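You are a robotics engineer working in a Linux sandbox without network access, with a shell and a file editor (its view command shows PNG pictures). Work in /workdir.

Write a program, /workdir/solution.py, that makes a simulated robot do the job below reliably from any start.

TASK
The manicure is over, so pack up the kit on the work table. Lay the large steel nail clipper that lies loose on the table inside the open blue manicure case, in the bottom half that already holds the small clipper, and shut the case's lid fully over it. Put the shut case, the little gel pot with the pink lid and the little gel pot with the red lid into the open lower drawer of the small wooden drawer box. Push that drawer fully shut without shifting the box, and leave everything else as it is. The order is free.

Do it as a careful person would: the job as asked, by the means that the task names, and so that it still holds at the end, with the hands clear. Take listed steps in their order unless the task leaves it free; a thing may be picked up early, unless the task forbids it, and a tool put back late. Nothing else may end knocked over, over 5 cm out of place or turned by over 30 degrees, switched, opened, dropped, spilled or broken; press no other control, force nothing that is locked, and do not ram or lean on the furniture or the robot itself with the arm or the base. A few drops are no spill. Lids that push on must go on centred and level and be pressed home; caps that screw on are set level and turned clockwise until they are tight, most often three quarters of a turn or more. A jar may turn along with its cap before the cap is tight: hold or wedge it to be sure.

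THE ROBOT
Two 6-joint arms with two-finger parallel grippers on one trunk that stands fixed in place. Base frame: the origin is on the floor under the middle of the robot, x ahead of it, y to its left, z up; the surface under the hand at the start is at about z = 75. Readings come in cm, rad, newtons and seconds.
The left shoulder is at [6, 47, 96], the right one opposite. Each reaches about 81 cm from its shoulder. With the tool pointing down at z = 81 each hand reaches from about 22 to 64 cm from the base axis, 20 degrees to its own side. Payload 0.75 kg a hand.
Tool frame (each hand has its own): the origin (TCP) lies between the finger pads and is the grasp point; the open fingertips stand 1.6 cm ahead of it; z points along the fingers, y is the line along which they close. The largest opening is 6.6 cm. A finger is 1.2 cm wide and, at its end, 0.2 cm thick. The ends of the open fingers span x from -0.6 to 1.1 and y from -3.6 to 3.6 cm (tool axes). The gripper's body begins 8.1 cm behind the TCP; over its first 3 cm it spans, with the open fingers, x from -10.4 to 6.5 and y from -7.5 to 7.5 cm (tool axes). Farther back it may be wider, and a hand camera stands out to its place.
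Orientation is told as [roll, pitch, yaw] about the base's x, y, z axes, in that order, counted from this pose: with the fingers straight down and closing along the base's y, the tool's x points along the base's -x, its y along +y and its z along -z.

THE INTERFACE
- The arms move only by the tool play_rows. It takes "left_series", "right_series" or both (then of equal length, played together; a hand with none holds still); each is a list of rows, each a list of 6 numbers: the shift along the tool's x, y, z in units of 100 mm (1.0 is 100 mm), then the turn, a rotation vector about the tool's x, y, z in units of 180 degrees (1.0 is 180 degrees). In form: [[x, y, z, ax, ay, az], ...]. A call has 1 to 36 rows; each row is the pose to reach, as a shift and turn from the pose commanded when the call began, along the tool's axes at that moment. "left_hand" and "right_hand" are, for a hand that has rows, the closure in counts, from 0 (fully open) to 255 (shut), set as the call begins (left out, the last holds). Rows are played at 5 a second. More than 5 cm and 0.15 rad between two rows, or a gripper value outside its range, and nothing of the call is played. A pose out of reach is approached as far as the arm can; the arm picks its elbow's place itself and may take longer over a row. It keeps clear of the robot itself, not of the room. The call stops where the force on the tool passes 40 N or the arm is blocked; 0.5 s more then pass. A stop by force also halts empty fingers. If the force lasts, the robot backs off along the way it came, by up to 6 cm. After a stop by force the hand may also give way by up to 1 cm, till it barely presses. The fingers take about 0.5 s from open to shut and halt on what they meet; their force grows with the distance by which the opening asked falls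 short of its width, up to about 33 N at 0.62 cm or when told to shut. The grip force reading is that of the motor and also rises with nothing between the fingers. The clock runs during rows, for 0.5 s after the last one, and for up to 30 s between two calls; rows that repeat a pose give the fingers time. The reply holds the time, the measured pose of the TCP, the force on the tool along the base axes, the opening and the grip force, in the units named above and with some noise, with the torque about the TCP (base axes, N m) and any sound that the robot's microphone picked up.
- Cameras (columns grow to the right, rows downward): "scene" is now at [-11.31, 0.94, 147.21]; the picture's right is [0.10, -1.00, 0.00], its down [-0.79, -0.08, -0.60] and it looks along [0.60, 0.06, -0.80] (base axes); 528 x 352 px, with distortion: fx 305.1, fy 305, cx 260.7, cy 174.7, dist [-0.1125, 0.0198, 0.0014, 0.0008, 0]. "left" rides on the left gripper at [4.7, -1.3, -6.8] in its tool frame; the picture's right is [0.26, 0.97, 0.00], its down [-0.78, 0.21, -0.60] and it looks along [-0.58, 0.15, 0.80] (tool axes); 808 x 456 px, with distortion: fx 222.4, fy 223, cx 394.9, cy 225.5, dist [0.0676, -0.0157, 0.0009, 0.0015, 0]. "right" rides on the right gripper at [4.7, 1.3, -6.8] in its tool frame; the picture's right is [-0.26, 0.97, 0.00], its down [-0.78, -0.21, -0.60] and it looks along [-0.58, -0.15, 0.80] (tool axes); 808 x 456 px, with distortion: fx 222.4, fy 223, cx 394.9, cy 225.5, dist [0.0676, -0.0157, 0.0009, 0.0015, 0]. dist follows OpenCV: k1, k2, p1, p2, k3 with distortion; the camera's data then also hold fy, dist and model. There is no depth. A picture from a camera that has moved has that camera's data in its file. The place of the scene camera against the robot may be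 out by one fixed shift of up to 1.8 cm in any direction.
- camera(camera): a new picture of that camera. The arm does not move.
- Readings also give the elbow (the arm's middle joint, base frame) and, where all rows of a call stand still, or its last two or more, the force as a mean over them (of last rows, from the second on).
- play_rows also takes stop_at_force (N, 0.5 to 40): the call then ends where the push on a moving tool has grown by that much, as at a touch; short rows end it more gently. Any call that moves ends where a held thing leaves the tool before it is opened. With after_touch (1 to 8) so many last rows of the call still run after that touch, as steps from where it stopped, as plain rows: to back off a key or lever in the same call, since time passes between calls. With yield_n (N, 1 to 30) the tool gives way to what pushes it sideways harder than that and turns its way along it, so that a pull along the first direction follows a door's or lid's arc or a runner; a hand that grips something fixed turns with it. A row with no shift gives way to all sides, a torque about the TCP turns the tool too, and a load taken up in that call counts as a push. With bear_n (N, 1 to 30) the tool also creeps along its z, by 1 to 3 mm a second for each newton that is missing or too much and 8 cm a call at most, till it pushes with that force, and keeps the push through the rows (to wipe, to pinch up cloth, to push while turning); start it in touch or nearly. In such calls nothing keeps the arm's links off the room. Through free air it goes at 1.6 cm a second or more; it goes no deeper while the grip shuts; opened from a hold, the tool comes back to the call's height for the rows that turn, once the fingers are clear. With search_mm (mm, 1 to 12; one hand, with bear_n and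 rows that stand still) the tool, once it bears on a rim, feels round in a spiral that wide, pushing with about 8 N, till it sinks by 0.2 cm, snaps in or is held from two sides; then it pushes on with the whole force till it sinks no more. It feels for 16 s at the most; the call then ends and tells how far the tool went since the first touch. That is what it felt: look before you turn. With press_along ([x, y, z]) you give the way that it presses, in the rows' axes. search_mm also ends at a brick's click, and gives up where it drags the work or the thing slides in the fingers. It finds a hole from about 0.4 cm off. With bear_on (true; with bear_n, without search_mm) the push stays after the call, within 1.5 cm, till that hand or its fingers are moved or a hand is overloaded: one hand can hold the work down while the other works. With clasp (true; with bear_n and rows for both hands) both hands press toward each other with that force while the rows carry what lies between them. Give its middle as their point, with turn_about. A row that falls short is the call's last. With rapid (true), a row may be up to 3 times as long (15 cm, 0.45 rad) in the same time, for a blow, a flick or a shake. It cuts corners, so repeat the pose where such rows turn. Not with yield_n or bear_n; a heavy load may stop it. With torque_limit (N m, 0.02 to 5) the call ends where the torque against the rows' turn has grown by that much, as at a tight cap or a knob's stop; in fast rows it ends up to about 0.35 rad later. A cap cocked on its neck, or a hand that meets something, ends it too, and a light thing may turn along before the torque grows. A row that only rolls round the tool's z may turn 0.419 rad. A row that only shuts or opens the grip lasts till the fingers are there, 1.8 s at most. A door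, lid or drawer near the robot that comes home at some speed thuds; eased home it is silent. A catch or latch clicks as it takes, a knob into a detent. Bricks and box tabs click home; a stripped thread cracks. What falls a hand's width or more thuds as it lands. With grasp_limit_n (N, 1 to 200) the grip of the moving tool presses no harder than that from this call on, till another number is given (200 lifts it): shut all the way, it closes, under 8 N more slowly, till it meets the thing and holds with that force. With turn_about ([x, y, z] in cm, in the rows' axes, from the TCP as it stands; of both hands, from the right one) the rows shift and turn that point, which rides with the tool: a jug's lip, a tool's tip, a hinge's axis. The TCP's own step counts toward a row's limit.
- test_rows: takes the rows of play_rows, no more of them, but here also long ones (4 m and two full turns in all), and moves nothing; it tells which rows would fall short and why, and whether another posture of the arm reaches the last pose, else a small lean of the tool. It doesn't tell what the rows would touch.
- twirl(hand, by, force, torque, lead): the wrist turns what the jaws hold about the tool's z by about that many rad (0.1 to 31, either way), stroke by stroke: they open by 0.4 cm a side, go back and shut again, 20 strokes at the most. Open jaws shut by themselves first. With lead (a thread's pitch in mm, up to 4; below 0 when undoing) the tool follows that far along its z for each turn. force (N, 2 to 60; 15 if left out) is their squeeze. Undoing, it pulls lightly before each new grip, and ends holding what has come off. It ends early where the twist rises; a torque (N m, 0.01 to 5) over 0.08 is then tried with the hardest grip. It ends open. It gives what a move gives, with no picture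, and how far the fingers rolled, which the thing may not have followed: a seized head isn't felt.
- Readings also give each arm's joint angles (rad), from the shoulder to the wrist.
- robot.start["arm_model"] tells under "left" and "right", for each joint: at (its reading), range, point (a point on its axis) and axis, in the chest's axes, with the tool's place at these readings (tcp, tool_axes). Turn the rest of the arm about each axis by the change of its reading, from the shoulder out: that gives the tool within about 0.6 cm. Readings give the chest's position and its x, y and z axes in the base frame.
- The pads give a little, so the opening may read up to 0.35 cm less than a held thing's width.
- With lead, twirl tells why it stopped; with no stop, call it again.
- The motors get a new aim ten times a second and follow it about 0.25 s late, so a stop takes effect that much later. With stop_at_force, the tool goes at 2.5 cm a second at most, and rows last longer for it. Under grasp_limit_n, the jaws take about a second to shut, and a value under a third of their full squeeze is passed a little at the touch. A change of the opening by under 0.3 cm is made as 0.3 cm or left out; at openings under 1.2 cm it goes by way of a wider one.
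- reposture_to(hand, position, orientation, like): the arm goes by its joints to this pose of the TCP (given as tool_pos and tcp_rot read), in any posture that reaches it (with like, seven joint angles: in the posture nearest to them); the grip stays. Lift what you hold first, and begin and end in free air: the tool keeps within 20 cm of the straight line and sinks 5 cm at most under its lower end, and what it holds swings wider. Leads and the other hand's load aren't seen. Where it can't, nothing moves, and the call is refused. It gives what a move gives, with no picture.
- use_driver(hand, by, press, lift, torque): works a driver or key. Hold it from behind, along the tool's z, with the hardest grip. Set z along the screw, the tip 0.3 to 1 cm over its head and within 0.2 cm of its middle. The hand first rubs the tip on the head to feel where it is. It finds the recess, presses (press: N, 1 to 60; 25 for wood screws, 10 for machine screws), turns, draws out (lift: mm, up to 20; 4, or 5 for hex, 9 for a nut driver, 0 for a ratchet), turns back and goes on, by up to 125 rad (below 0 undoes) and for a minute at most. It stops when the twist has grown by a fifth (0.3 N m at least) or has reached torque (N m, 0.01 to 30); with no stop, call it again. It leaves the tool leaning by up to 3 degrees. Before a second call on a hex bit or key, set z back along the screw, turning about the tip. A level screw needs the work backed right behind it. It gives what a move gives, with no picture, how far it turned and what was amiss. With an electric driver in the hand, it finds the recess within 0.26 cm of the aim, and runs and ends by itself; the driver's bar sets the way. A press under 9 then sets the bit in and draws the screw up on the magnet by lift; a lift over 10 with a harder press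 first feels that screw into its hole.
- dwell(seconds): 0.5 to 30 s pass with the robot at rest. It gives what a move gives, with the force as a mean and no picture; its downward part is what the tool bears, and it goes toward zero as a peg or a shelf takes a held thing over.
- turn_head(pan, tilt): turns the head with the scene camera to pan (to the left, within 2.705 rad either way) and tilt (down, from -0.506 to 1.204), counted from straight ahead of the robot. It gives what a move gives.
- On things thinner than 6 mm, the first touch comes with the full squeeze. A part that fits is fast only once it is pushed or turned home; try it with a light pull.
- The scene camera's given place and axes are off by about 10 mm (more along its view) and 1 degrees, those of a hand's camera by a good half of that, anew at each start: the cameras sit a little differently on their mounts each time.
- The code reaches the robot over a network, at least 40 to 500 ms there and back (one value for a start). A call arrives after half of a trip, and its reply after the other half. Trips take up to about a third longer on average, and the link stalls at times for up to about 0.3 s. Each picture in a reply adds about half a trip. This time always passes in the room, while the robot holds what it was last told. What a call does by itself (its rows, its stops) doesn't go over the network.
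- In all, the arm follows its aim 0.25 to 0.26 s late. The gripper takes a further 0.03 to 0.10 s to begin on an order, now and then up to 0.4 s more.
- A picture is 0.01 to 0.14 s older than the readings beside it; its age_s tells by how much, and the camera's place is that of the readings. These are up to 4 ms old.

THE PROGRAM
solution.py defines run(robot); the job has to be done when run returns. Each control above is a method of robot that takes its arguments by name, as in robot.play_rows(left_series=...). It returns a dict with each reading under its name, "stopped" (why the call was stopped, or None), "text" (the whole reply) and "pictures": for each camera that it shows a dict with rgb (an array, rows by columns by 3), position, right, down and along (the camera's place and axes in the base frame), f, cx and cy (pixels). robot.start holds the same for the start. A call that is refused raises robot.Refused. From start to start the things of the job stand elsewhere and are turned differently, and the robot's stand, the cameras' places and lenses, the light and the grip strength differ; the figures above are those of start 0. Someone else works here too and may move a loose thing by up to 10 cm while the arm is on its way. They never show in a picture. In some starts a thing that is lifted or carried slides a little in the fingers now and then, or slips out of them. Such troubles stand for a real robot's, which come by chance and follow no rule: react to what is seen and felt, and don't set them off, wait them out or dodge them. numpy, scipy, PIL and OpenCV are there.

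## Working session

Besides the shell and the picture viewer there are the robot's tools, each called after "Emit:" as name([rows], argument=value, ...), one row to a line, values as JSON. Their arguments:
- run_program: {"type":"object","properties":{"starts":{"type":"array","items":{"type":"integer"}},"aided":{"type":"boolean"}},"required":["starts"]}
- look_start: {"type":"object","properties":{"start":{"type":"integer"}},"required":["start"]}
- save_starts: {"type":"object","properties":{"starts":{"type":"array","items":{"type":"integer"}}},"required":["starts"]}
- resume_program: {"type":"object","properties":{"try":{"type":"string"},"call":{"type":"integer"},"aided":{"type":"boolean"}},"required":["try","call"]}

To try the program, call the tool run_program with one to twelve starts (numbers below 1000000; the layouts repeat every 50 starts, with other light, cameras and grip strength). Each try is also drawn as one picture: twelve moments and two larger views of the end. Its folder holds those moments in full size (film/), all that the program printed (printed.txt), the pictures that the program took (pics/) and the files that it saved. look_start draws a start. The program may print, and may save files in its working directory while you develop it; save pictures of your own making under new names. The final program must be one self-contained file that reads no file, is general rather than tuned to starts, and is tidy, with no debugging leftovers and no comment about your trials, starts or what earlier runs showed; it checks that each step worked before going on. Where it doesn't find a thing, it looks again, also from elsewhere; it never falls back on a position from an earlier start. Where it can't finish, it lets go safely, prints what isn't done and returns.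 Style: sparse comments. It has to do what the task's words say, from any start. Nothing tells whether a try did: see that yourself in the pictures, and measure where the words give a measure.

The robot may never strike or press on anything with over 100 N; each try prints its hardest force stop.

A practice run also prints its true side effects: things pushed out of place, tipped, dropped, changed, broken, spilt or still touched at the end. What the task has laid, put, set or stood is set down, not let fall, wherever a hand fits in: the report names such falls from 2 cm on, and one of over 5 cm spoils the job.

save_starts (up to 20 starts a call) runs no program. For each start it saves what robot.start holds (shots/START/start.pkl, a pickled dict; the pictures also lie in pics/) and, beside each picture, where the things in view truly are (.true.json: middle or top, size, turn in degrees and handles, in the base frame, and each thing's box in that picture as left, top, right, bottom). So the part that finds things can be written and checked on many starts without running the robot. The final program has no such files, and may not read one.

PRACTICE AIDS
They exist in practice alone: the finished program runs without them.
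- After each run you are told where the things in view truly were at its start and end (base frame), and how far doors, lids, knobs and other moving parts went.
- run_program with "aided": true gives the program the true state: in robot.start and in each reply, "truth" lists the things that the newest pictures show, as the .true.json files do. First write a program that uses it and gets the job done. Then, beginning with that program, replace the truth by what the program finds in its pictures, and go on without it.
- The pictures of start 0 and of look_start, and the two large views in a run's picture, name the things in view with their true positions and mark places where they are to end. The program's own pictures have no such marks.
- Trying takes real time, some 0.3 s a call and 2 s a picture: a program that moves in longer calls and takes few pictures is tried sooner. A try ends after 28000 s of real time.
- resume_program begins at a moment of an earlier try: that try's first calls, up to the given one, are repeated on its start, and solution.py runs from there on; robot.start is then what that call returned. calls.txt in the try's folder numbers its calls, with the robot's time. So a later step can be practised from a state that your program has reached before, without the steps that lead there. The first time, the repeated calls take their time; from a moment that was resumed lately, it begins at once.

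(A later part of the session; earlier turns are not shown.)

Emit:
run_program(starts=[44,45,25,39,46,47,49,41], aided=true)

```text
start 44: the program ran to its end; ended at 389 s after 257 calls; force stops 5, the hardest at 56 N; side effects: none; picture: runs/017_start44/film.png
truly, at the start (base frame, cm): manicure case middle [40.2, -12.7, 75.7], turned 15.0 degrees; blue manicure case lid middle [39.1, -8.7, 79.1], turned to 92.3 degrees (shut 0.0, open 180.0); inside of the drawer box lower drawer top [59.8, 20.0, 76.6], turned -90.0 degrees; pink gel pot middle [52.0, 42.0, 76.0], turned -90.0 degrees; red gel pot middle [42.0, 40.0, 76.0], turned -90.0 degrees; drawer box lower drawer middle [59.5, 20.0, 77.8], slid to 14.0 (shut 0.0, open 14.5); red gel pot lid middle [42.0, 40.0, 76.9], turned -90.0 degrees; pink gel pot lid middle [52.0, 42.0, 76.9], turned -90.0 degrees; blue set small nail clipper lever middle [38.9, -11.7, 75.8], turned to -0.0 degrees (shut 0.0, open 174.0); blue set small clipper elastic middle [38.5, -11.8, 75.7], slid to 0.24 (shut 0.0, open 0.6); blue set small nail clipper jaw middle [38.8, -11.7, 75.7], turned to -0.0 degrees (shut 0.0, open 2.0); small nail clipper middle [38.3, -11.9, 75.5], turned 15.0 degrees; blue set spare elastic middle [38.8, -13.1, 75.5], slid to -0.0 (shut 0.0, open 0.6); blue set large clipper elastic middle [39.2, -14.4, 75.6], slid to -0.0 (shut 0.0, open 0.6); blue case clasp button middle [41.0, -15.8, 76.2], slid to -0.0 (shut 0.0, open 0.2); silver ring middle [62.1, 43.1, 75.2], turned -90.0 degrees
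truly, at the end (base frame, cm): drawer box lower drawer middle [73.5, 20.0, 77.8], slid to 0.0 (shut 0.0, open 14.5); night light middle [48.2, -65.0, 77.3], turned -90.0 degrees; practice nail on a white stand middle [55.0, -58.0, 76.6], turned -90.0 degrees; gel brush middle [62.3, -40.0, 75.4], turned -86.0 degrees; practice nail on a black stand middle [55.0, -63.0, 76.6], turned -90.0 degrees; gold ring middle [61.0, 45.7, 75.2], turned -90.0 degrees; silver ring middle [62.1, 43.1, 75.2], turned -90.0 degrees; practice nail on a green stand middle [55.0, -68.0, 76.6], turned -90.0 degrees
truly, parts that move: blue manicure case lid turns from 0 (shut) to 180 (open) degrees: 92.3 at the start, -0 to 95.9 on the way, 1 at the end; drawer box lower drawer slides from 0 (shut) to 145 (open) mm: 140 at the start, -0 to 140 on the way, 0 at the end; blue set small nail clipper lever turns from 0 (shut) to 174 (open) degrees: -0 at the start, -0 to -0 on the way, -0 at the end; blue set small clipper elastic slides from 0 (shut) to 6 (open) mm: 2.4 at the start, 2.4 to 2.4 on the way, 2.4 at the end; blue set small nail clipper jaw turns from 0 (shut) to 2 (open) degrees: -0 at the start, -0 to -0 on the way, -0 at the end; blue set spare elastic slides from 0 (shut) to 6 (open) mm: -0 at the start, -0 to -0 on the way, -0 at the end; blue set large clipper elastic slides from 0 (shut) to 6 (open) mm: -0 at the start, -0 to 2.1 on the way, 2 at the end; blue case clasp button slides from 0 (shut) to 2 (open) mm: -0 at the start, -0 to -0 on the way, -0 at the end
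Trying again: the right arm was stopped: stopped in row 1 (right hand): the force on the tool passed its limit at 48 N (the readings are from after the stop); the commanded pose is now the measured one.
Trying again: the right arm was stopped: stopped in row 1 (right hand): the force on the tool passed its limit at 56 N (the readings are from after the stop); the commanded pose is now the measured one.
Trying again: the right arm was stopped: stopped in row 1 (right hand): the force on the tool passed its limit at 45 N (the readings are from after the stop); the commanded pose is now the measured one.
Trying again: the right arm was stopped: stopped in row 1 (right hand): the force on the tool passed its limit at 51 N (the readings are from after the stop); the commanded pose is now the measured one.
Trying again: the right arm was stopped: stopped in row 1 (right hand): the force on the tool passed its limit at 50 N (the readings are from after the stop); the commanded pose is now the measured one.

start 45: the program ran to its end; ended at 302 s after 157 calls; force stops 0; side effects: none; picture: runs/017_start45/film.png
truly, at the start (base frame, cm): large nail clipper middle [59.3, -19.5, 75.1], turned 128.0 degrees; manicure case middle [33.2, -10.4, 75.7], turned -131.0 degrees; blue manicure case lid middle [36.4, -13.1, 79.1], turned to 92.3 degrees (shut 0.0, open 180.0); inside of the drawer box lower drawer top [54.8, 15.0, 76.6], turned -90.0 degrees; pink gel pot middle [47.0, 37.0, 76.0], turned -90.0 degrees; red gel pot middle [37.0, 35.0, 76.0], turned -90.0 degrees; drawer box lower drawer middle [54.5, 15.0, 77.8], slid to 14.0 (shut 0.0, open 14.5); blue set file elastic middle [36.2, -12.7, 77.5], slid to -0.0 (shut 0.0, open 0.6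); blue set small nail clipper lever middle [34.9, -10.5, 75.8], turned to -0.0 degrees (shut 0.0, open 174.0); blue set small clipper elastic middle [35.2, -10.1, 75.7], slid to 0.24 (shut 0.0, open 0.6); blue set small nail clipper jaw middle [34.9, -10.4, 75.7], turned to -0.0 degrees (shut 0.0, open 2.0); small nail clipper middle [35.3, -10.0, 75.5], turned -131.0 degrees; blue set spare elastic middle [34.2, -9.3, 75.5], slid to -0.0 (shut 0.0, open 0.6); blue set large clipper elastic middle [33.1, -8.4, 75.6], slid to -0.0 (shut 0.0, open 0.6); blue case clasp button middle [30.8, -8.3, 76.2], slid to -0.0 (shut 0.0, open 0.2); red gel pot lid middle [37.0, 35.0, 76.9], turned -90.0 degrees
truly, at the end (base frame, cm): drawer box lower drawer middle [68.4, 15.0, 77.8], slid to 0.06 (shut 0.0, open 14.5); gel brush middle [57.3, -45.1, 75.4], turned -86.0 degrees; gold ring middle [56.0, 40.7, 75.2], turned -90.0 degrees; silver ring middle [57.1, 38.1, 75.2], turned -90.0 degrees; practice nail on a white stand middle [50.0, -63.0, 76.6], turned -90.0 degrees; night light middle [43.2, -70.0, 77.3], turned -90.0 degrees; lid middle [64.5, 37.5, 79.8], turned -70.0 degrees; dial middle [66.0, -45.0, 79.8], turned to 0.0 degrees (shut 0.0, open 355.0); soak bowl middle [62.5, 51.5, 78.4], turned -90.0 degrees; body butter jar middle [64.5, 37.5, 77.5], turned -70.0 degrees; kitchen timer middle [66.0, -45.0, 76.7], turned -90.0 degrees; blue gel pot lid middle [66.5, -34.9, 76.9], turned -76.0 degrees; trinket dish middle [61.0, -61.5, 76.2], turned -90.0 degrees; practice nail on a green stand middle [50.0, -73.0, 76.6], turned -90.0 degrees; blue gel pot middle [66.5, -34.9, 76.0], turned -76.0 degrees
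truly, parts that move: blue manicure case lid turns from 0 (shut) to 180 (open) degrees: 92.3 at the start, -0 to 95 on the way, 1 at the end; drawer box lower drawer slides from 0 (shut) to 145 (open) mm: 140 at the start, 0.6 to 140 on the way, 0.6 at the end; blue set file elastic slides from 0 (shut) to 6 (open) mm: -0 at the start, -0 to -0 on the way, -0 at the end; blue set small nail clipper lever turns from 0 (shut) to 174 (open) degrees: -0 at the start, -0 to -0 on the way, -0 at the end; blue set small clipper elastic slides from 0 (shut) to 6 (open) mm: 2.4 at the start, 2.4 to 2.4 on the way, 2.4 at the end; blue set small nail clipper jaw turns from 0 (shut) to 2 (open) degrees: -0 at the start, -0 to -0 on the way, -0 at the end; blue set spare elastic slides from 0 (shut) to 6 (open) mm: -0 at the start, -0 to -0 on the way, -0 at the end; blue set large clipper elastic slides from 0 (shut) to 6 (open) mm: -0 at the start, -0 to 2 on the way, 2 at the end

start 25: the program ran to its end; ended at 269 s after 165 calls; force stops 0; side effects: none; picture: runs/017_start25/film.png
truly, at the start (base frame, cm): large nail clipper middle [37.6, -31.1, 75.1], turned -61.0 degrees; manicure case middle [33.7, -21.0, 75.7], turned -87.0 degrees; blue manicure case lid middle [37.8, -20.7, 79.1], turned to 92.3 degrees (shut 0.0, open 180.0); inside of the drawer box lower drawer top [54.8, 15.0, 76.6], turned -90.0 degrees; pink gel pot middle [47.0, 37.0, 76.0], turned -90.0 degrees; red gel pot middle [37.0, 35.0, 76.0], turned -90.0 degrees; drawer box lower drawer middle [54.5, 15.0, 77.8], slid to 14.0 (shut 0.0, open 14.5); blue set ear pick elastic middle [37.7, -20.6, 79.9], slid to -0.0 (shut 0.0, open 0.6); blue set tweezers elastic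 middle [37.6, -20.6, 78.8], slid to -0.0 (shut 0.0, open 0.6); blue set file elastic middle [37.4, -20.6, 77.5], slid to -0.0 (shut 0.0, open 0.6); blue set small nail clipper lever middle [34.9, -19.9, 75.8], turned to -0.0 degrees (shut 0.0, open 174.0); blue set small clipper elastic middle [34.9, -19.5, 75.7], slid to 0.24 (shut 0.0, open 0.6); blue set small nail clipper jaw middle [34.9, -19.8, 75.7], turned to -0.0 degrees (shut 0.0, open 2.0); small nail clipper middle [34.9, -19.3, 75.5], turned -87.0 degrees; blue set spare elastic middle [33.6, -19.5, 75.5], slid to -0.0 (shut 0.0, open 0.6); blue set large clipper elastic middle [32.2, -19.6, 75.6], slid to -0.0 (shut 0.0, open 0.6)
truly, at the end (base frame, cm): drawer box lower drawer middle [68.6, 15.0, 77.8], slid to 0.0 (shut 0.0, open 14.5); gold ring middle [56.0, 40.7, 75.2], turned -90.0 degrees; gel brush middle [57.3, -45.1, 75.4], turned -86.0 degrees; silver ring middle [57.1, 38.1, 75.2], turned -90.0 degrees; practice nail on a white stand middle [50.0, -63.0, 76.6], turned -90.0 degrees; night light middle [43.2, -70.0, 77.3], turned -90.0 degrees; lid middle [64.5, 37.5, 79.8], turned -70.0 degrees; dial middle [66.0, -45.0, 79.8], turned to 0.0 degrees (shut 0.0, open 355.0); soak bowl middle [62.5, 51.5, 78.4], turned -90.0 degrees; body butter jar middle [64.5, 37.5, 77.5], turned -70.0 degrees; kitchen timer middle [66.0, -45.0, 76.7], turned -90.0 degrees; blue gel pot lid middle [66.5, -34.9, 76.9], turned -76.0 degrees; trinket dish middle [61.0, -61.5, 76.2], turned -90.0 degrees; blue gel pot middle [66.5, -34.9, 76.0], turned -76.0 degrees
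truly, parts that move: blue manicure case lid turns from 0 (shut) to 180 (open) degrees: 92.3 at the start, -0 to 92.9 on the way, 1 at the end; drawer box lower drawer slides from 0 (shut) to 145 (open) mm: 140 at the start, 0 to 140 on the way, 0 at the end; blue set ear pick elastic slides from 0 (shut) to 6 (open) mm: -0 at the start, -0 to -0 on the way, -0 at the end; blue set tweezers elastic slides from 0 (shut) to 6 (open) mm: -0 at the start, -0 to -0 on the way, -0 at the end; blue set file elastic slides from 0 (shut) to 6 (open) mm: -0 at the start, -0 to -0 on the way, -0 at the end; blue set small nail clipper lever turns from 0 (shut) to 174 (open) degrees: -0 at the start, -0 to -0 on the way, -0 at the end; blue set small clipper elastic slides from 0 (shut) to 6 (open) mm: 2.4 at the start, 2.4 to 2.4 on the way, 2.4 at the end; blue set small nail clipper jaw turns from 0 (shut) to 2 (open) degrees: -0 at the start, -0 to -0 on the way, -0 at the end

start 39: the program ran to its end; ended at 487 s after 230 calls; force stops 1, the hardest at 40 N; side effects: desk fan was pushed out of place; picture: runs/017_start39/film.png
truly, at the start (base frame, cm): large nail clipper middle [22.7, -36.0, 75.1], turned 168.0 degrees; manicure case middle [36.3, -23.0, 75.7], turned 154.0 degrees; blue manicure case lid middle [34.4, -26.7, 79.1], turned to 92.3 degrees (shut 0.0, open 180.0); inside of the drawer box lower drawer top [39.8, 15.0, 76.6], turned -90.0 degrees; pink gel pot middle [32.0, 37.0, 76.0], turned -90.0 degrees; red gel pot middle [22.0, 35.0, 76.0], turned -90.0 degrees; drawer box lower drawer middle [39.5, 15.0, 77.8], slid to 14.0 (shut 0.0, open 14.5); blue set ear pick elastic middle [34.7, -26.7, 79.9], slid to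 -0.0 (shut 0.0, open 0.6); blue set tweezers elastic middle [34.7, -26.6, 78.8], slid to -0.0 (shut 0.0, open 0.6); blue case clasp button middle [37.6, -20.1, 76.2], slid to -0.0 (shut 0.0, open 0.2); blue set file elastic middle [34.8, -26.5, 77.5], slid to -0.0 (shut 0.0, open 0.6); blue set large clipper elastic middle [38.2, -22.4, 75.6], slid to -0.0 (shut 0.0, open 0.6); blue set small nail clipper lever middle [36.6, -24.6, 75.8], turned to -0.0 degrees (shut 0.0, open 174.0); blue set spare elastic middle [37.6, -23.6, 75.5], slid to -0.0 (shut 0.0, open 0.6); blue set small nail clipper jaw middle [36.7, -24.6, 75.7], turned to -0.0 degrees (shut 0.0, open 2.0); drawer box upper drawer middle [53.5, 15.0, 84.4], slid to 0.0 (shut 0.0, open 14.5)
truly, at the end (base frame, cm): drawer box lower drawer middle [53.4, 15.0, 77.8], slid to 0.0 (shut 0.0, open 14.5); gold ring middle [41.0, 40.7, 75.2], turned -90.0 degrees; gel brush middle [42.3, -45.0, 75.4], turned -86.0 degrees; silver ring middle [42.1, 38.1, 75.2], turned -90.0 degrees; lid middle [49.5, 37.5, 79.8], turned -70.0 degrees; dial middle [51.0, -45.0, 79.8], turned to 0.0 degrees (shut 0.0, open 355.0); body butter jar middle [49.5, 37.5, 77.5], turned -70.0 degrees; soak bowl middle [47.5, 51.5, 78.4], turned -90.0 degrees; kitchen timer middle [51.0, -45.0, 76.7], turned -90.0 degrees; blue gel pot lid middle [51.5, -34.9, 76.9], turned -76.0 degrees; practice nail on a white stand middle [35.0, -63.0, 76.6], turned -90.0 degrees; blue gel pot middle [51.5, -34.9, 76.0], turned -76.0 degrees; night light switch middle [28.6, -70.0, 81.4], turned to -10.0 degrees (shut -10.0, open 10.0); brush pot middle [54.5, -53.5, 79.9], turned -90.0 degrees; trinket dish middle [46.0, -61.5, 76.2], turned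 -90.0 degrees; night light middle [28.2, -70.0, 77.3], turned -90.0 degrees
truly, parts that move: blue manicure case lid turns from 0 (shut) to 180 (open) degrees: 92.3 at the start, 0.6 to 93.8 on the way, 1 at the end; drawer box lower drawer slides from 0 (shut) to 145 (open) mm: 140 at the start, -0 to 140 on the way, 0 at the end; blue set ear pick elastic slides from 0 (shut) to 6 (open) mm: -0 at the start, -0 to -0 on the way, -0 at the end; blue set tweezers elastic slides from 0 (shut) to 6 (open) mm: -0 at the start, -0 to -0 on the way, -0 at the end; blue case clasp button slides from 0 (shut) to 2 (open) mm: -0 at the start, -0 to -0 on the way, -0 at the end; blue set file elastic slides from 0 (shut) to 6 (open) mm: -0 at the start, -0 to -0 on the way, -0 at the end; blue set large clipper elastic slides from 0 (shut) to 6 (open) mm: -0 at the start, -0 to 2 on the way, 2 at the end; blue set small nail clipper lever turns from 0 (shut) to 174 (open) degrees: -0 at the start, -0 to -0 on the way, -0 at the end
Trying again: the clipper is not where it was.
Trying again: the clipper was missed.
Trying again: the right arm was stopped: stopped in row 1 (right hand): the force on the tool passed its limit at 40 N (the readings are from after the stop); the commanded pose is now the measured one.

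start 46: the program ran to its end; ended at 298 s after 164 calls; force stops 0; side effects: none; picture: runs/017_start46/film.png
truly, at the start (base frame, cm): manicure case middle [42.5, -24.4, 75.7], turned 15.0 degrees; blue manicure case lid middle [41.4, -20.4, 79.1], turned to 92.3 degrees (shut 0.0, open 180.0); inside of the drawer box lower drawer top [39.8, 15.0, 76.6], turned -90.0 degrees; pink gel pot middle [32.0, 37.0, 76.0], turned -90.0 degrees; red gel pot middle [22.0, 35.0, 76.0], turned -90.0 degrees; drawer box lower drawer middle [39.5, 15.0, 77.8], slid to 14.0 (shut 0.0, open 14.5); blue set small nail clipper lever middle [41.2, -23.4, 75.8], turned to -0.0 degrees (shut 0.0, open 174.0); blue set small clipper elastic middle [40.7, -23.5, 75.7], slid to 0.24 (shut 0.0, open 0.6); blue set small nail clipper jaw middle [41.1, -23.4, 75.7], turned to -0.0 degrees (shut 0.0, open 2.0); small nail clipper middle [40.6, -23.6, 75.5], turned 15.0 degrees; blue set spare elastic middle [41.1, -24.8, 75.5], slid to -0.0 (shut 0.0, open 0.6); blue set large clipper elastic middle [41.4, -26.1, 75.6], slid to -0.0 (shut 0.0, open 0.6); blue case clasp button middle [43.3, -27.5, 76.2], slid to -0.0 (shut 0.0, open 0.2); drawer box upper drawer middle [53.5, 15.0, 84.4], slid to 0.0 (shut 0.0, open 14.5); blue set large nail clipper lever middle [23.7, -17.3, 75.4], turned to -0.0 degrees (shut 0.0, open 174.0); small drawer box middle [56.0, 15.0, 82.1], turned -90.0 degrees
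truly, at the end (base frame, cm): drawer box lower drawer middle [53.4, 15.0, 77.8], slid to 0.08 (shut 0.0, open 14.5); gold ring middle [41.0, 40.7, 75.2], turned -90.0 degrees; gel brush middle [42.3, -45.1, 75.4], turned -86.0 degrees; silver ring middle [42.1, 38.1, 75.2], turned -90.0 degrees; lid middle [49.5, 37.5, 79.8], turned -70.0 degrees; dial middle [51.0, -45.0, 79.8], turned to 0.0 degrees (shut 0.0, open 355.0); body butter jar middle [49.5, 37.5, 77.5], turned -70.0 degrees; kitchen timer middle [51.0, -45.0, 76.7], turned -90.0 degrees; soak bowl middle [47.5, 51.5, 78.4], turned -90.0 degrees; practice nail on a white stand middle [35.0, -63.0, 76.6], turned -90.0 degrees; blue gel pot lid middle [51.5, -34.9, 76.9], turned -76.0 degrees; blue gel pot middle [51.5, -34.9, 76.0], turned -76.0 degrees; night light switch middle [28.6, -70.0, 81.4], turned to -10.0 degrees (shut -10.0, open 10.0); brush pot middle [54.5, -53.5, 79.9], turned -90.0 degrees; trinket dish middle [46.0, -61.5, 76.2], turned -90.0 degrees; night light middle [28.2, -70.0, 77.3], turned -90.0 degrees
truly, parts that move: blue manicure case lid turns from 0 (shut) to 180 (open) degrees: 92.3 at the start, -0 to 94.6 on the way, 1 at the end; drawer box lower drawer slides from 0 (shut) to 145 (open) mm: 140 at the start, 0.8 to 140 on the way, 0.8 at the end; blue set small nail clipper lever turns from 0 (shut) to 174 (open) degrees: -0 at the start, -0 to -0 on the way, -0 at the end; blue set small clipper elastic slides from 0 (shut) to 6 (open) mm: 2.4 at the start, 2.4 to 2.4 on the way, 2.4 at the end; blue set small nail clipper jaw turns from 0 (shut) to 2 (open) degrees: -0 at the start, -0 to -0 on the way, -0 at the end; blue set spare elastic slides from 0 (shut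) to 6 (open) mm: -0 at the start, -0 to -0 on the way, -0 at the end; blue set large clipper elastic slides from 0 (shut) to 6 (open) mm: -0 at the start, -0 to 2.1 on the way, 2 at the end; blue case clasp button slides from 0 (shut) to 2 (open) mm: -0 at the start, -0 to -0 on the way, -0 at the end

start 47: the program ran to its end; ended at 297 s after 160 calls; force stops 0; side effects: none; picture: runs/017_start47/film.png
truly, at the start (base frame, cm): large nail clipper middle [29.3, -32.6, 75.1], turned -58.0 degrees; manicure case middle [51.4, -21.6, 75.7], turned 28.0 degrees; blue manicure case lid middle [49.5, -17.9, 79.1], turned to 92.3 degrees (shut 0.0, open 180.0); inside of the drawer box lower drawer top [44.8, 10.0, 76.6], turned -90.0 degrees; pink gel pot middle [37.0, 32.0, 76.0], turned -90.0 degrees; red gel pot middle [27.0, 30.0, 76.0], turned -90.0 degrees; drawer box lower drawer middle [44.5, 10.0, 77.8], slid to 14.0 (shut 0.0, open 14.5); drawer box upper drawer middle [58.5, 10.0, 84.4], slid to 0.0 (shut 0.0, open 14.5); blue set small clipper elastic middle [49.6, -21.1, 75.7], slid to 0.24 (shut 0.0, open 0.6); blue set large nail clipper lever middle [29.6, -33.1, 75.4], turned to -0.0 degrees (shut 0.0, open 174.0); blue set large nail clipper jaw middle [29.6, -33.0, 75.3], turned to -0.0 degrees (shut 0.0, open 2.0); blue set small nail clipper lever middle [49.9, -20.9, 75.8], turned to -0.0 degrees (shut 0.0, open 174.0); blue set small nail clipper jaw middle [49.9, -20.9, 75.7], turned to -0.0 degrees (shut 0.0, open 2.0); blue set spare elastic middle [50.2, -22.3, 75.5], slid to -0.0 (shut 0.0, open 0.6); blue set large clipper elastic middle [50.8, -23.5, 75.6], slid to -0.0 (shut 0.0, open 0.6); red gel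 pot lid middle [27.0, 30.0, 76.9], turned -90.0 degrees
truly, at the end (base frame, cm): drawer box lower drawer middle [58.5, 10.0, 77.8], slid to 0.01 (shut 0.0, open 14.5); gold ring middle [46.0, 35.7, 75.2], turned -90.0 degrees; silver ring middle [47.1, 33.1, 75.2], turned -90.0 degrees; gel brush middle [47.3, -50.1, 75.4], turned -86.0 degrees; lid middle [54.5, 32.5, 79.8], turned -70.0 degrees; soak bowl middle [52.5, 46.5, 78.4], turned -90.0 degrees; dial middle [56.0, -50.0, 79.8], turned to 0.0 degrees (shut 0.0, open 355.0); body butter jar middle [54.5, 32.5, 77.5], turned -70.0 degrees; blue gel pot lid middle [56.5, -39.9, 76.9], turned -76.0 degrees; kitchen timer middle [56.0, -50.0, 76.7], turned -90.0 degrees; blue gel pot middle [56.5, -39.9, 76.0], turned -76.0 degrees; practice nail on a white stand middle [40.0, -68.0, 76.6], turned -90.0 degrees; night light switch middle [33.5, -75.0, 81.4], turned to -10.0 degrees (shut -10.0, open 10.0); brush pot middle [59.5, -58.5, 79.9], turned -90.0 degrees; night light middle [33.2, -75.0, 77.3], turned -90.0 degrees; kettle switch middle [63.8, -46.8, 78.8], turned to 0.0 degrees (shut 0.0, open 14.0)
truly, parts that move: blue manicure case lid turns from 0 (shut) to 180 (open) degrees: 92.3 at the start, 0.1 to 95.2 on the way, 1 at the end; drawer box lower drawer slides from 0 (shut) to 145 (open) mm: 140 at the start, 0.1 to 140 on the way, 0.1 at the end; drawer box upper drawer slides from 0 (shut) to 145 (open) mm: 0 at the start, 0 to 0 on the way, 0 at the end; blue set small clipper elastic slides from 0 (shut) to 6 (open) mm: 2.4 at the start, 2.4 to 2.4 on the way, 2.4 at the end; blue set large nail clipper lever turns from 0 (shut) to 174 (open) degrees: -0 at the start, -0 to -0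 on the way, -0 at the end; blue set large nail clipper jaw turns from 0 (shut) to 2 (open) degrees: -0 at the start, -0 to -0 on the way, -0 at the end; blue set small nail clipper lever turns from 0 (shut) to 174 (open) degrees: -0 at the start, -0 to -0 on the way, -0 at the end; blue set small nail clipper jaw turns from 0 (shut) to 2 (open) degrees: -0 at the start, -0 to -0 on the way, -0 at the end

start 49: the program ran to its end; ended at 708 s after 341 calls; force stops 2, the hardest at 60 N; side effects: none; picture: runs/017_start49/film.png
truly, at the start (base frame, cm): large nail clipper middle [31.3, -35.3, 75.1], turned 101.0 degrees; manicure case middle [38.3, -34.1, 75.7], turned -71.0 degrees; blue manicure case lid middle [42.3, -32.8, 79.1], turned to 92.3 degrees (shut 0.0, open 180.0); inside of the drawer box lower drawer top [44.8, 10.0, 76.6], turned -90.0 degrees; pink gel pot middle [37.0, 32.0, 76.0], turned -90.0 degrees; red gel pot middle [27.0, 30.0, 76.0], turned -90.0 degrees; drawer box lower drawer middle [44.5, 10.0, 77.8], slid to 14.0 (shut 0.0, open 14.5); blue set ear pick elastic middle [42.1, -32.6, 79.9], slid to -0.0 (shut 0.0, open 0.6); blue set tweezers elastic middle [42.0, -32.7, 78.8], slid to -0.0 (shut 0.0, open 0.6); blue set file elastic middle [41.8, -32.7, 77.5], slid to -0.0 (shut 0.0, open 0.6); blue set small clipper elastic middle [39.1, -32.3, 75.7], slid to 0.24 (shut 0.0, open 0.6); blue set small nail clipper lever middle [39.3, -32.7, 75.8], turned to -0.0 degrees (shut 0.0, open 174.0); blue set large clipper elastic middle [36.5, -33.2, 75.6], slid to -0.0 (shut 0.0, open 0.6); blue set small nail clipper jaw middle [39.2, -32.6, 75.7], turned to -0.0 degrees (shut 0.0, open 2.0); blue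 set spare elastic middle [37.9, -32.7, 75.5], slid to -0.0 (shut 0.0, open 0.6); small nail clipper middle [39.0, -32.2, 75.5], turned -71.0 degrees
truly, at the end (base frame, cm): drawer box lower drawer middle [58.5, 10.0, 77.8], slid to 0.0 (shut 0.0, open 14.5); gold ring middle [46.0, 35.7, 75.2], turned -90.0 degrees; silver ring middle [47.1, 33.1, 75.2], turned -90.0 degrees; gel brush middle [47.3, -50.1, 75.4], turned -86.0 degrees; lid middle [54.5, 32.5, 79.8], turned -70.0 degrees; soak bowl middle [52.5, 46.5, 78.4], turned -90.0 degrees; dial middle [56.0, -50.0, 79.8], turned to 0.0 degrees (shut 0.0, open 355.0); body butter jar middle [54.5, 32.5, 77.5], turned -70.0 degrees; blue gel pot lid middle [56.5, -39.9, 76.9], turned -76.0 degrees; kitchen timer middle [56.0, -50.0, 76.7], turned -89.0 degrees; blue gel pot middle [56.5, -39.9, 76.0], turned -76.0 degrees; practice nail on a white stand middle [40.0, -68.0, 76.6], turned -90.0 degrees; night light switch middle [33.5, -75.0, 81.4], turned to -10.0 degrees (shut -10.0, open 10.0); night light middle [33.2, -75.0, 77.3], turned -90.0 degrees; brush pot middle [60.3, -57.3, 79.9], turned -99.0 degrees; kettle switch middle [63.8, -46.8, 78.8], turned to 0.0 degrees (shut 0.0, open 14.0)
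truly, parts that move: blue manicure case lid turns from 0 (shut) to 180 (open) degrees: 92.3 at the start, 0 to 96 on the way, 1 at the end; drawer box lower drawer slides from 0 (shut) to 145 (open) mm: 140 at the start, -0 to 140 on the way, 0 at the end; blue set ear pick elastic slides from 0 (shut) to 6 (open) mm: -0 at the start, -0 to -0 on the way, -0 at the end; blue set tweezers elastic slides from 0 (shut) to 6 (open) mm: -0 at the start, -0 to -0 on the way, -0 at the end; blue set file elastic slides from 0 (shut) to 6 (open) mm: -0 at the start, -0 to -0 on the way, -0 at the end; blue set small clipper elastic slides from 0 (shut) to 6 (open) mm: 2.4 at the start, 2.4 to 2.4 on the way, 2.4 at the end; blue set small nail clipper lever turns from 0 (shut) to 174 (open) degrees: -0 at the start, -0 to -0 on the way, -0 at the end; blue set large clipper elastic slides from 0 (shut) to 6 (open) mm: -0 at the start, -0 to 2.1 on the way, 1.4 at the end
Trying again: the clipper is not where it was.
Trying again: the clipper is not where it was.
Trying again: the clipper is not where it was.
Trying again: the clipper is not where it was.
Trying again: the clipper is not where it was.
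Trying again: the clipper is not where it was.
Trying again: the clipper is not where it was.
Trying again: the right arm was stopped: stopped in row 19 (right hand): the force on the tool passed its limit at 48 N (the readings are from after the stop); the commanded pose is now the measured one.
Trying again: the right arm was stopped: stopped in row 1 (right hand): the force on the tool passed its limit at 60 N (the readings are from after the stop); the commanded pose is now the measured one.

start 41: the program ran to its end; ended at 357 s after 179 calls; force stops 0; side effects: none; picture: runs/017_start41/film.png
truly, at the start (base frame, cm): large nail clipper middle [40.5, -17.6, 75.1], turned -56.0 degrees; manicure case middle [50.8, -16.4, 75.7], turned 122.0 degrees; blue manicure case lid middle [47.2, -18.7, 79.1], turned to 92.3 degrees (shut 0.0, open 180.0); inside of the drawer box lower drawer top [44.8, 15.0, 76.6], turned -90.0 degrees; pink gel pot middle [37.0, 37.0, 76.0], turned -90.0 degrees; red gel pot middle [27.0, 35.0, 76.0], turned -90.0 degrees; drawer box lower drawer middle [44.5, 15.0, 77.8], slid to 14.0 (shut 0.0, open 14.5); pink gel pot lid middle [37.0, 37.0, 76.9], turned -90.0 degrees; blue set large nail clipper lever middle [40.8, -18.1, 75.4], turned to -0.0 degrees (shut 0.0, open 174.0); blue set large nail clipper jaw middle [40.8, -18.0, 75.3], turned to -0.0 degrees (shut 0.0, open 2.0); red gel pot lid middle [27.0, 35.0, 76.9], turned -90.0 degrees; lid middle [54.5, 37.5, 79.8], turned -70.0 degrees; drawer box upper drawer middle [58.5, 15.0, 84.4], slid to 0.0 (shut 0.0, open 14.5); silver ring middle [47.1, 38.1, 75.2], turned -90.0 degrees; blue set small nail clipper lever middle [50.2, -18.0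, 75.8], turned to -0.0 degrees (shut 0.0, open 174.0); blue set small nail clipper jaw middle [50.2, -18.1, 75.7], turned to -0.0 degrees (shut 0.0, open 2.0)
truly, at the end (base frame, cm): drawer box lower drawer middle [58.5, 15.0, 77.8], slid to 0.0 (shut 0.0, open 14.5); gold ring middle [46.0, 40.7, 75.2], turned -90.0 degrees; silver ring middle [47.1, 38.1, 75.2], turned -90.0 degrees; gel brush middle [47.3, -45.0, 75.4], turned -86.0 degrees; lid middle [54.5, 37.5, 79.8], turned -70.0 degrees; dial middle [56.0, -45.0, 79.8], turned to 0.0 degrees (shut 0.0, open 355.0); practice nail on a white stand middle [40.0, -63.0, 76.6], turned -90.0 degrees; body butter jar middle [54.5, 37.5, 77.5], turned -70.0 degrees; night light switch middle [33.6, -70.0, 81.4], turned to -10.0 degrees (shut -10.0, open 10.0); soak bowl middle [52.5, 51.5, 78.4], turned -90.0 degrees; kitchen timer middle [56.0, -45.0, 76.7], turned -90.0 degrees; blue gel pot lid middle [56.5, -34.9, 76.9], turned -76.0 degrees; night light middle [33.2, -70.0, 77.3], turned -90.0 degrees; blue gel pot middle [56.5, -34.9, 76.0], turned -76.0 degrees; practice nail on a black stand middle [40.0, -68.0, 76.6], turned -90.0 degrees; trinket dish middle [51.0, -61.5, 76.2], turned -90.0 degrees
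truly, parts that move: blue manicure case lid turns from 0 (shut) to 180 (open) degrees: 92.3 at the start, -0 to 92.5 on the way, 1 at the end; drawer box lower drawer slides from 0 (shut) to 145 (open) mm: 140 at the start, -0 to 140 on the way, 0 at the end; blue set large nail clipper lever turns from 0 (shut) to 174 (open) degrees: -0 at the start, -0 to -0 on the way, -0 at the end; blue set large nail clipper jaw turns from 0 (shut) to 2 (open) degrees: -0 at the start, -0 to -0 on the way, -0 at the end; drawer box upper drawer slides from 0 (shut) to 145 (open) mm: 0 at the start, 0 to 0 on the way, 0 at the end; blue set small nail clipper lever turns from 0 (shut) to 174 (open) degrees: -0 at the start, -0 to -0 on the way, -0 at the end; blue set small nail clipper jaw turns from 0 (shut) to 2 (open) degrees: -0 at the start, -0 to -0 on the way, -0 at the end; blue set small clipper elastic slides from 0 (shut) to 6 (open) mm: 2.4 at the start, 2.4 to 2.4 on the way, 2.4 at the end
```

```bash
cd /workdir/dev; python3 rep.py 017 | sed 's/stopped in row [0-9]* (\(right\|left\) hand): the force on the tool passed its limit/FORCE/g; s/ (the readings are from after the stop); the commanded pose is now the measured one//g' | grep -v printed | cut -c1-700; awk '/^1[6-9] /,/^44 /' ../runs/017_start44/out.txt | cut -c1-170
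```

```text
017_start25 clip@16 lid@42 press@45 hand@53 take@53 set@59 take@77 set@84 pot@95 pot@116 pot@137 front 2.69/0.73 front 0.01/0.77 letgo@164
    end: out 0.0 box shift 0.1 0.0 manicure [-7.  -4.3] z77.1 t0 pink [-13.2   4.8] z77.6 t0 red [-5.3  5.4] z77.6 t0 lid 1.0 clip-case [75.7 93.   6. ]
017_start39 clip@26 !!the clipper is not where it was letgo@30 clip@43 !!the clipper was missed letgo@52 clip@61 [70:FORCE ] !!the right arm was stopped: FORCE at 40 N letgo@70 clip@79 lid@104 press@107 hand@114 take@114 set@120 take@140 set@146 pot@161 pot@182 pot@203 front 2.41/0.49 front 2.42/0.75 front -0.00/0.70 letgo@229
    low: clipper@16:None clipper@18:None clipper@30:None clipper@37:None clipper@41:None drawer@138:0.25 drawer@195:0.33
    end: out -0.0 box shift -0.1 0.0 manicure [-6.9 -5.5] z77.1 t0 pink [-11.    3.7] z77.6 t0 red [-5.5  4.6] z77.6 t0 lid 1.0 clip-case [ 75.9 153.  178. ]
017_start41 drag@16 clip@28 lid@53 press@57 hand@65 take@65 set@73 take@91 set@98 pot@112 pot@133 pot@156 front 2.97/0.76 [174:heard: thud] front -0.00/0.72 letgo@178
    end: out -0.0 box shift 0.0 0.0 manicure [-7.  -4.4] z77.1 t0 pink [-10.    3.4] z77.6 t0 red [-4.9  4.6] z77.6 t0 lid 1.0 clip-case [ 75.7 -62.    7. ]
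017_start44 clip@16 [26:FORCE ] !!the right arm was stopped: FORCE at 48 N letgo@26 clip@34 [44:FORCE ] !!the right arm was stopped: FORCE at 56 N letgo@44 clip@52 [62:FORCE ] !!the right arm was stopped: FORCE at 45 N letgo@62 clip@70 [80:FORCE ] !!the right arm was stopped: FORCE at 51 N letgo@80 clip@88 [98:FORCE ] !!the right arm was stopped: FORCE at 50 N letgo@98 clip@106 lid@133 press@136 hand@144 take@144 set@150 take@168 set@174 pot@188 pot@210 pot@231 front 2.44/0.72 front 0.01/0.71 letgo@256
    low: drawer@7:0.25
    end: out -0.0 box shift 0.0 0.0 manicure [-6.8 -4.4] z77.1 t0 pink [-10.1   3.1] z77.6 t0 red [-5.5  4.7] z77.6 t0 lid 1.0 clip-case [75.7 14.   7. ]
017_start45 clip@16 lid@39 press@42 hand@50 take@50 set@56 take@74 set@80 pot@93 pot@113 pot@134 front 2.13/0.73 front 0.07/0.65 letgo@156
    end: out 0.06 box shift -0.0 0.0 manicure [-6.8 -4.1] z77.1 t0 pink [-9.9  4. ] z77.6 t0 red [-5.1  5. ] z77.6 t0 lid 1.0 clip-case [  75.7 -173.     7. ]
017_start46 clip@16 lid@41 press@44 hand@52 take@52 set@59 take@81 set@87 pot@100 pot@121 pot@142 front 2.06/0.72 front 0.10/0.74 letgo@163
    end: out 0.08 box shift -0.0 0.0 manicure [-7.3 -4.8] z77.1 t0 pink [-10.3   3.9] z77.6 t0 red [-7.3  4.8] z77.6 t0 lid 1.0 clip-case [75.7 15.   7. ]
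017_start47 clip@16 lid@40 press@43 hand@50 take@50 set@56 take@74 set@80 pot@94 pot@114 pot@135 front 2.02/0.73 front 0.02/0.71 letgo@159
    end: out 0.01 box shift 0.0 0.0 manicure [-6.7 -4. ] z77.1 t0 pink [-9.9  4.8] z77.6 t0 red [-5.1  5. ] z77.6 t0 lid 1.0 clip-case [  75.7 -154.     6. ]
017_start49 clip@19 !!the clipper is not where it was letgo@23 clip@34 !!the clipper is not where it was letgo@38 clip@51 !!the clipper is not where it was letgo@55 clip@68 !!the clipper is not where it was letgo@72 clip@85 !!the clipper is not where it was letgo@89 clip@102 !!the clipper is not where it was letgo@106 clip@119 !!the clipper is not where it was letgo@123 clip@136 [137:FORCE] !!the right arm was stopped: FORCE at 48 N letgo@137 drag@165 clip@178 [188:FORCE ] !!the right arm was stopped: FORCE at 60 N letgo@188 clip@197 lid@221 press@224 hand@232 take@232 set@239 take@257 set@263 pot@275 pot@295 pot@317 front 1.89/0.76 front 0.01/0.72 letgo@340
    low: clipper@19:0.52 clipper@23:0.58 clipper@30:None clipper@34:0.57 clipper@38:None clipper@45:None clipper@47:None clipper@51:0.54 clipper@55:None clipper@62:None clipper@64:None clipper@68:0.54 clipper@72:None clipper@79:None clipper@81:None clipper@85:0.56 clipper@89:None clipper@96:None clipper@98:None clipper@102:0.55 clipper@106:None clipper@113:None clipper@115:None clipper@119:0.58 clipper@123:None clipper@130:None clipper@132:None clipper@136:0.51 clipper@141:None clipper@144:None clipper@149:None clipper@153:None clipper@155:None clipper@157:None clipper@161:None
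    end: out -0.0 box shift 0.0 0.0 manicure [-6.8 -4.4] z77.2 t1 pink [-5.2  4. ] z77.6 t0 red [-10.    4.1] z77.6 t0 lid 1.0 clip-case [ 75.7 108.    5. ]
16 camera right
  = sight_clipper R[ 0.66 -0.89 -0.23] Clipper([ 44.01 -34.56] yaw -24 s 0.94)
>> lay_clipper . Case([ 40.44 -13.13] yaw 16.4 lid 95 fl 75.0 s 0.77) Clipper([ 44.01 -34.56] yaw -24 s 0.94)
17 play r 10 25.0 [44.53, -34.71, 81.38] [ -1   0 -23] F [1 0 6] op 4.0
18 camera right
  = sight_clipper R[ 0.66 -0.89 -0.23] Clipper([ 43.96 -34.04] yaw -24 s 0.97)
19 play r 3 26.4 [44.68, -34.41, 78.77] [ -1   0 -24] F [1 0 6] op 3.0
20 play r 2 27.4 [44.57, -34.28, 77.8] [ -1   0 -24] F [-2 -1  6] op 3.0
21 play r 1 28.1 [44.53, -34.32, 77.42] [ -1   1 -24] F [-5 -1  5] op 3.0
22 play r 1 28.9 [44.66, -34.3, 77.15] [ -1   0 -24] F [2 1 6] op 3.0
23 play r 1 29.7 [44.61, -34.3, 76.75] [ -1   0 -24] F [1 0 6] op 3.0
24 play r 1 30.5 [44.58, -34.33, 76.57] [ -1   0 -24] F [-7 -1 10] op 3.0
25 play r 2 31.5 [44.62, -34.31, 76.55] [ -1   0 -24] F [-10  -1  19] op 3.07
  = touch_down R[ 0.66 -0.89 -0.23] -0.33
26 play r 4 32.4 [44.59, -34.89, 76.53] [ -2   0 -25] F [1 0 0] op 1.15 stopped in row 1 (right hand): the force on the tool passed its limit at 48 N (the readings are fr
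      T e nail clipper [43.9, -34.5, 75.1] -28.0 0
!! lay_clipper Stopped('the right arm was stopped: stopped in row 1 (right hand): the force on the tool passed its limit at 48 N (the readings are from after the stop); t
>> let_go .
27 play r 4 34.0 [44.46, -34.9, 76.58] [ -2   1 -25] F [-3  0  1] op 2.37
28 play r 3 35.2 [44.73, -34.88, 78.22] [ -2   0 -25] F [ 3  0 -9] op 2.37
29 play r 6 37.0 [44.61, -34.8, 84.78] [ -2   0 -25] F [ 0  1 -8] op 2.37
30 play r 3 38.2 [44.63, -34.81, 86.33] [ -2   0 -25] F [  1   1 -10] op 2.37
31 play r 10 40.8 [41.12, -13.06, 88.34] [-1  0 16] F [-12 -13  -1] op 6.59
32 camera right
  = sight_case R[ 0.87 -0.16 -0.18] Case([ 40.34 -13.34] yaw 16.4 lid 95 fl 75.0 s 0.77)
  = clipper_in_case None
33 play r 10 44.0 [44.37, -33.76, 88.0] [-1  0 19] F [15  7 -2] op 6.59
34 camera right
  = sight_clipper R[ 0.87 -0.16 -0.18] Clipper([ 43.77 -35.18] yaw -26 s 0.94)
>> lay_clipper . Case([ 40.34 -13.34] yaw 16.4 lid 95 fl 75.0 s 0.77) Clipper([ 43.77 -35.18] yaw -26 s 0.94)
35 play r 13 47.5 [44.58, -35.41, 81.74] [ -1  -1 -26] F [1 1 6] op 4.0
36 camera right
  = sight_clipper R[ 0.87 -0.16 -0.18] Clipper([ 43.73 -34.7 ] yaw -26 s 0.97)
37 play r 3 48.8 [44.42, -35.01, 78.95] [ -1   0 -27] F [2 0 5] op 3.0
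38 play r 2 49.8 [44.39, -35.0, 77.82] [ -1  -1 -26] F [0 0 6] op 3.0
39 play r 1 50.6 [44.29, -35.0, 77.36] [ -1   0 -27] F [-11  -4   5] op 3.0
40 play r 1 51.6 [44.39, -34.97, 76.97] [ -1   0 -26] F [-1  0  6] op 3.0
41 play r 1 52.4 [44.25, -35.08, 76.58] [ -1   0 -27] F [-10  -3   6] op 3.0
42 play r 1 53.1 [44.34, -35.04, 76.56] [ -1   0 -27] F [-12  -3  12] op 3.03
43 play r 2 54.1 [44.36, -35.03, 76.55] [ -1   0 -27] F [-12  -3  19] op 3.07
  = touch_down R[ 0.87 -0.16 -0.18] -0.28
44 play r 4 55.0 [44.32, -35.53, 76.56] [ -1   0 -27] F [2 1 0] op 2.04 stopped in row 1 (right hand): the force on the tool passed its limit at 56 N (the readings are fr
```

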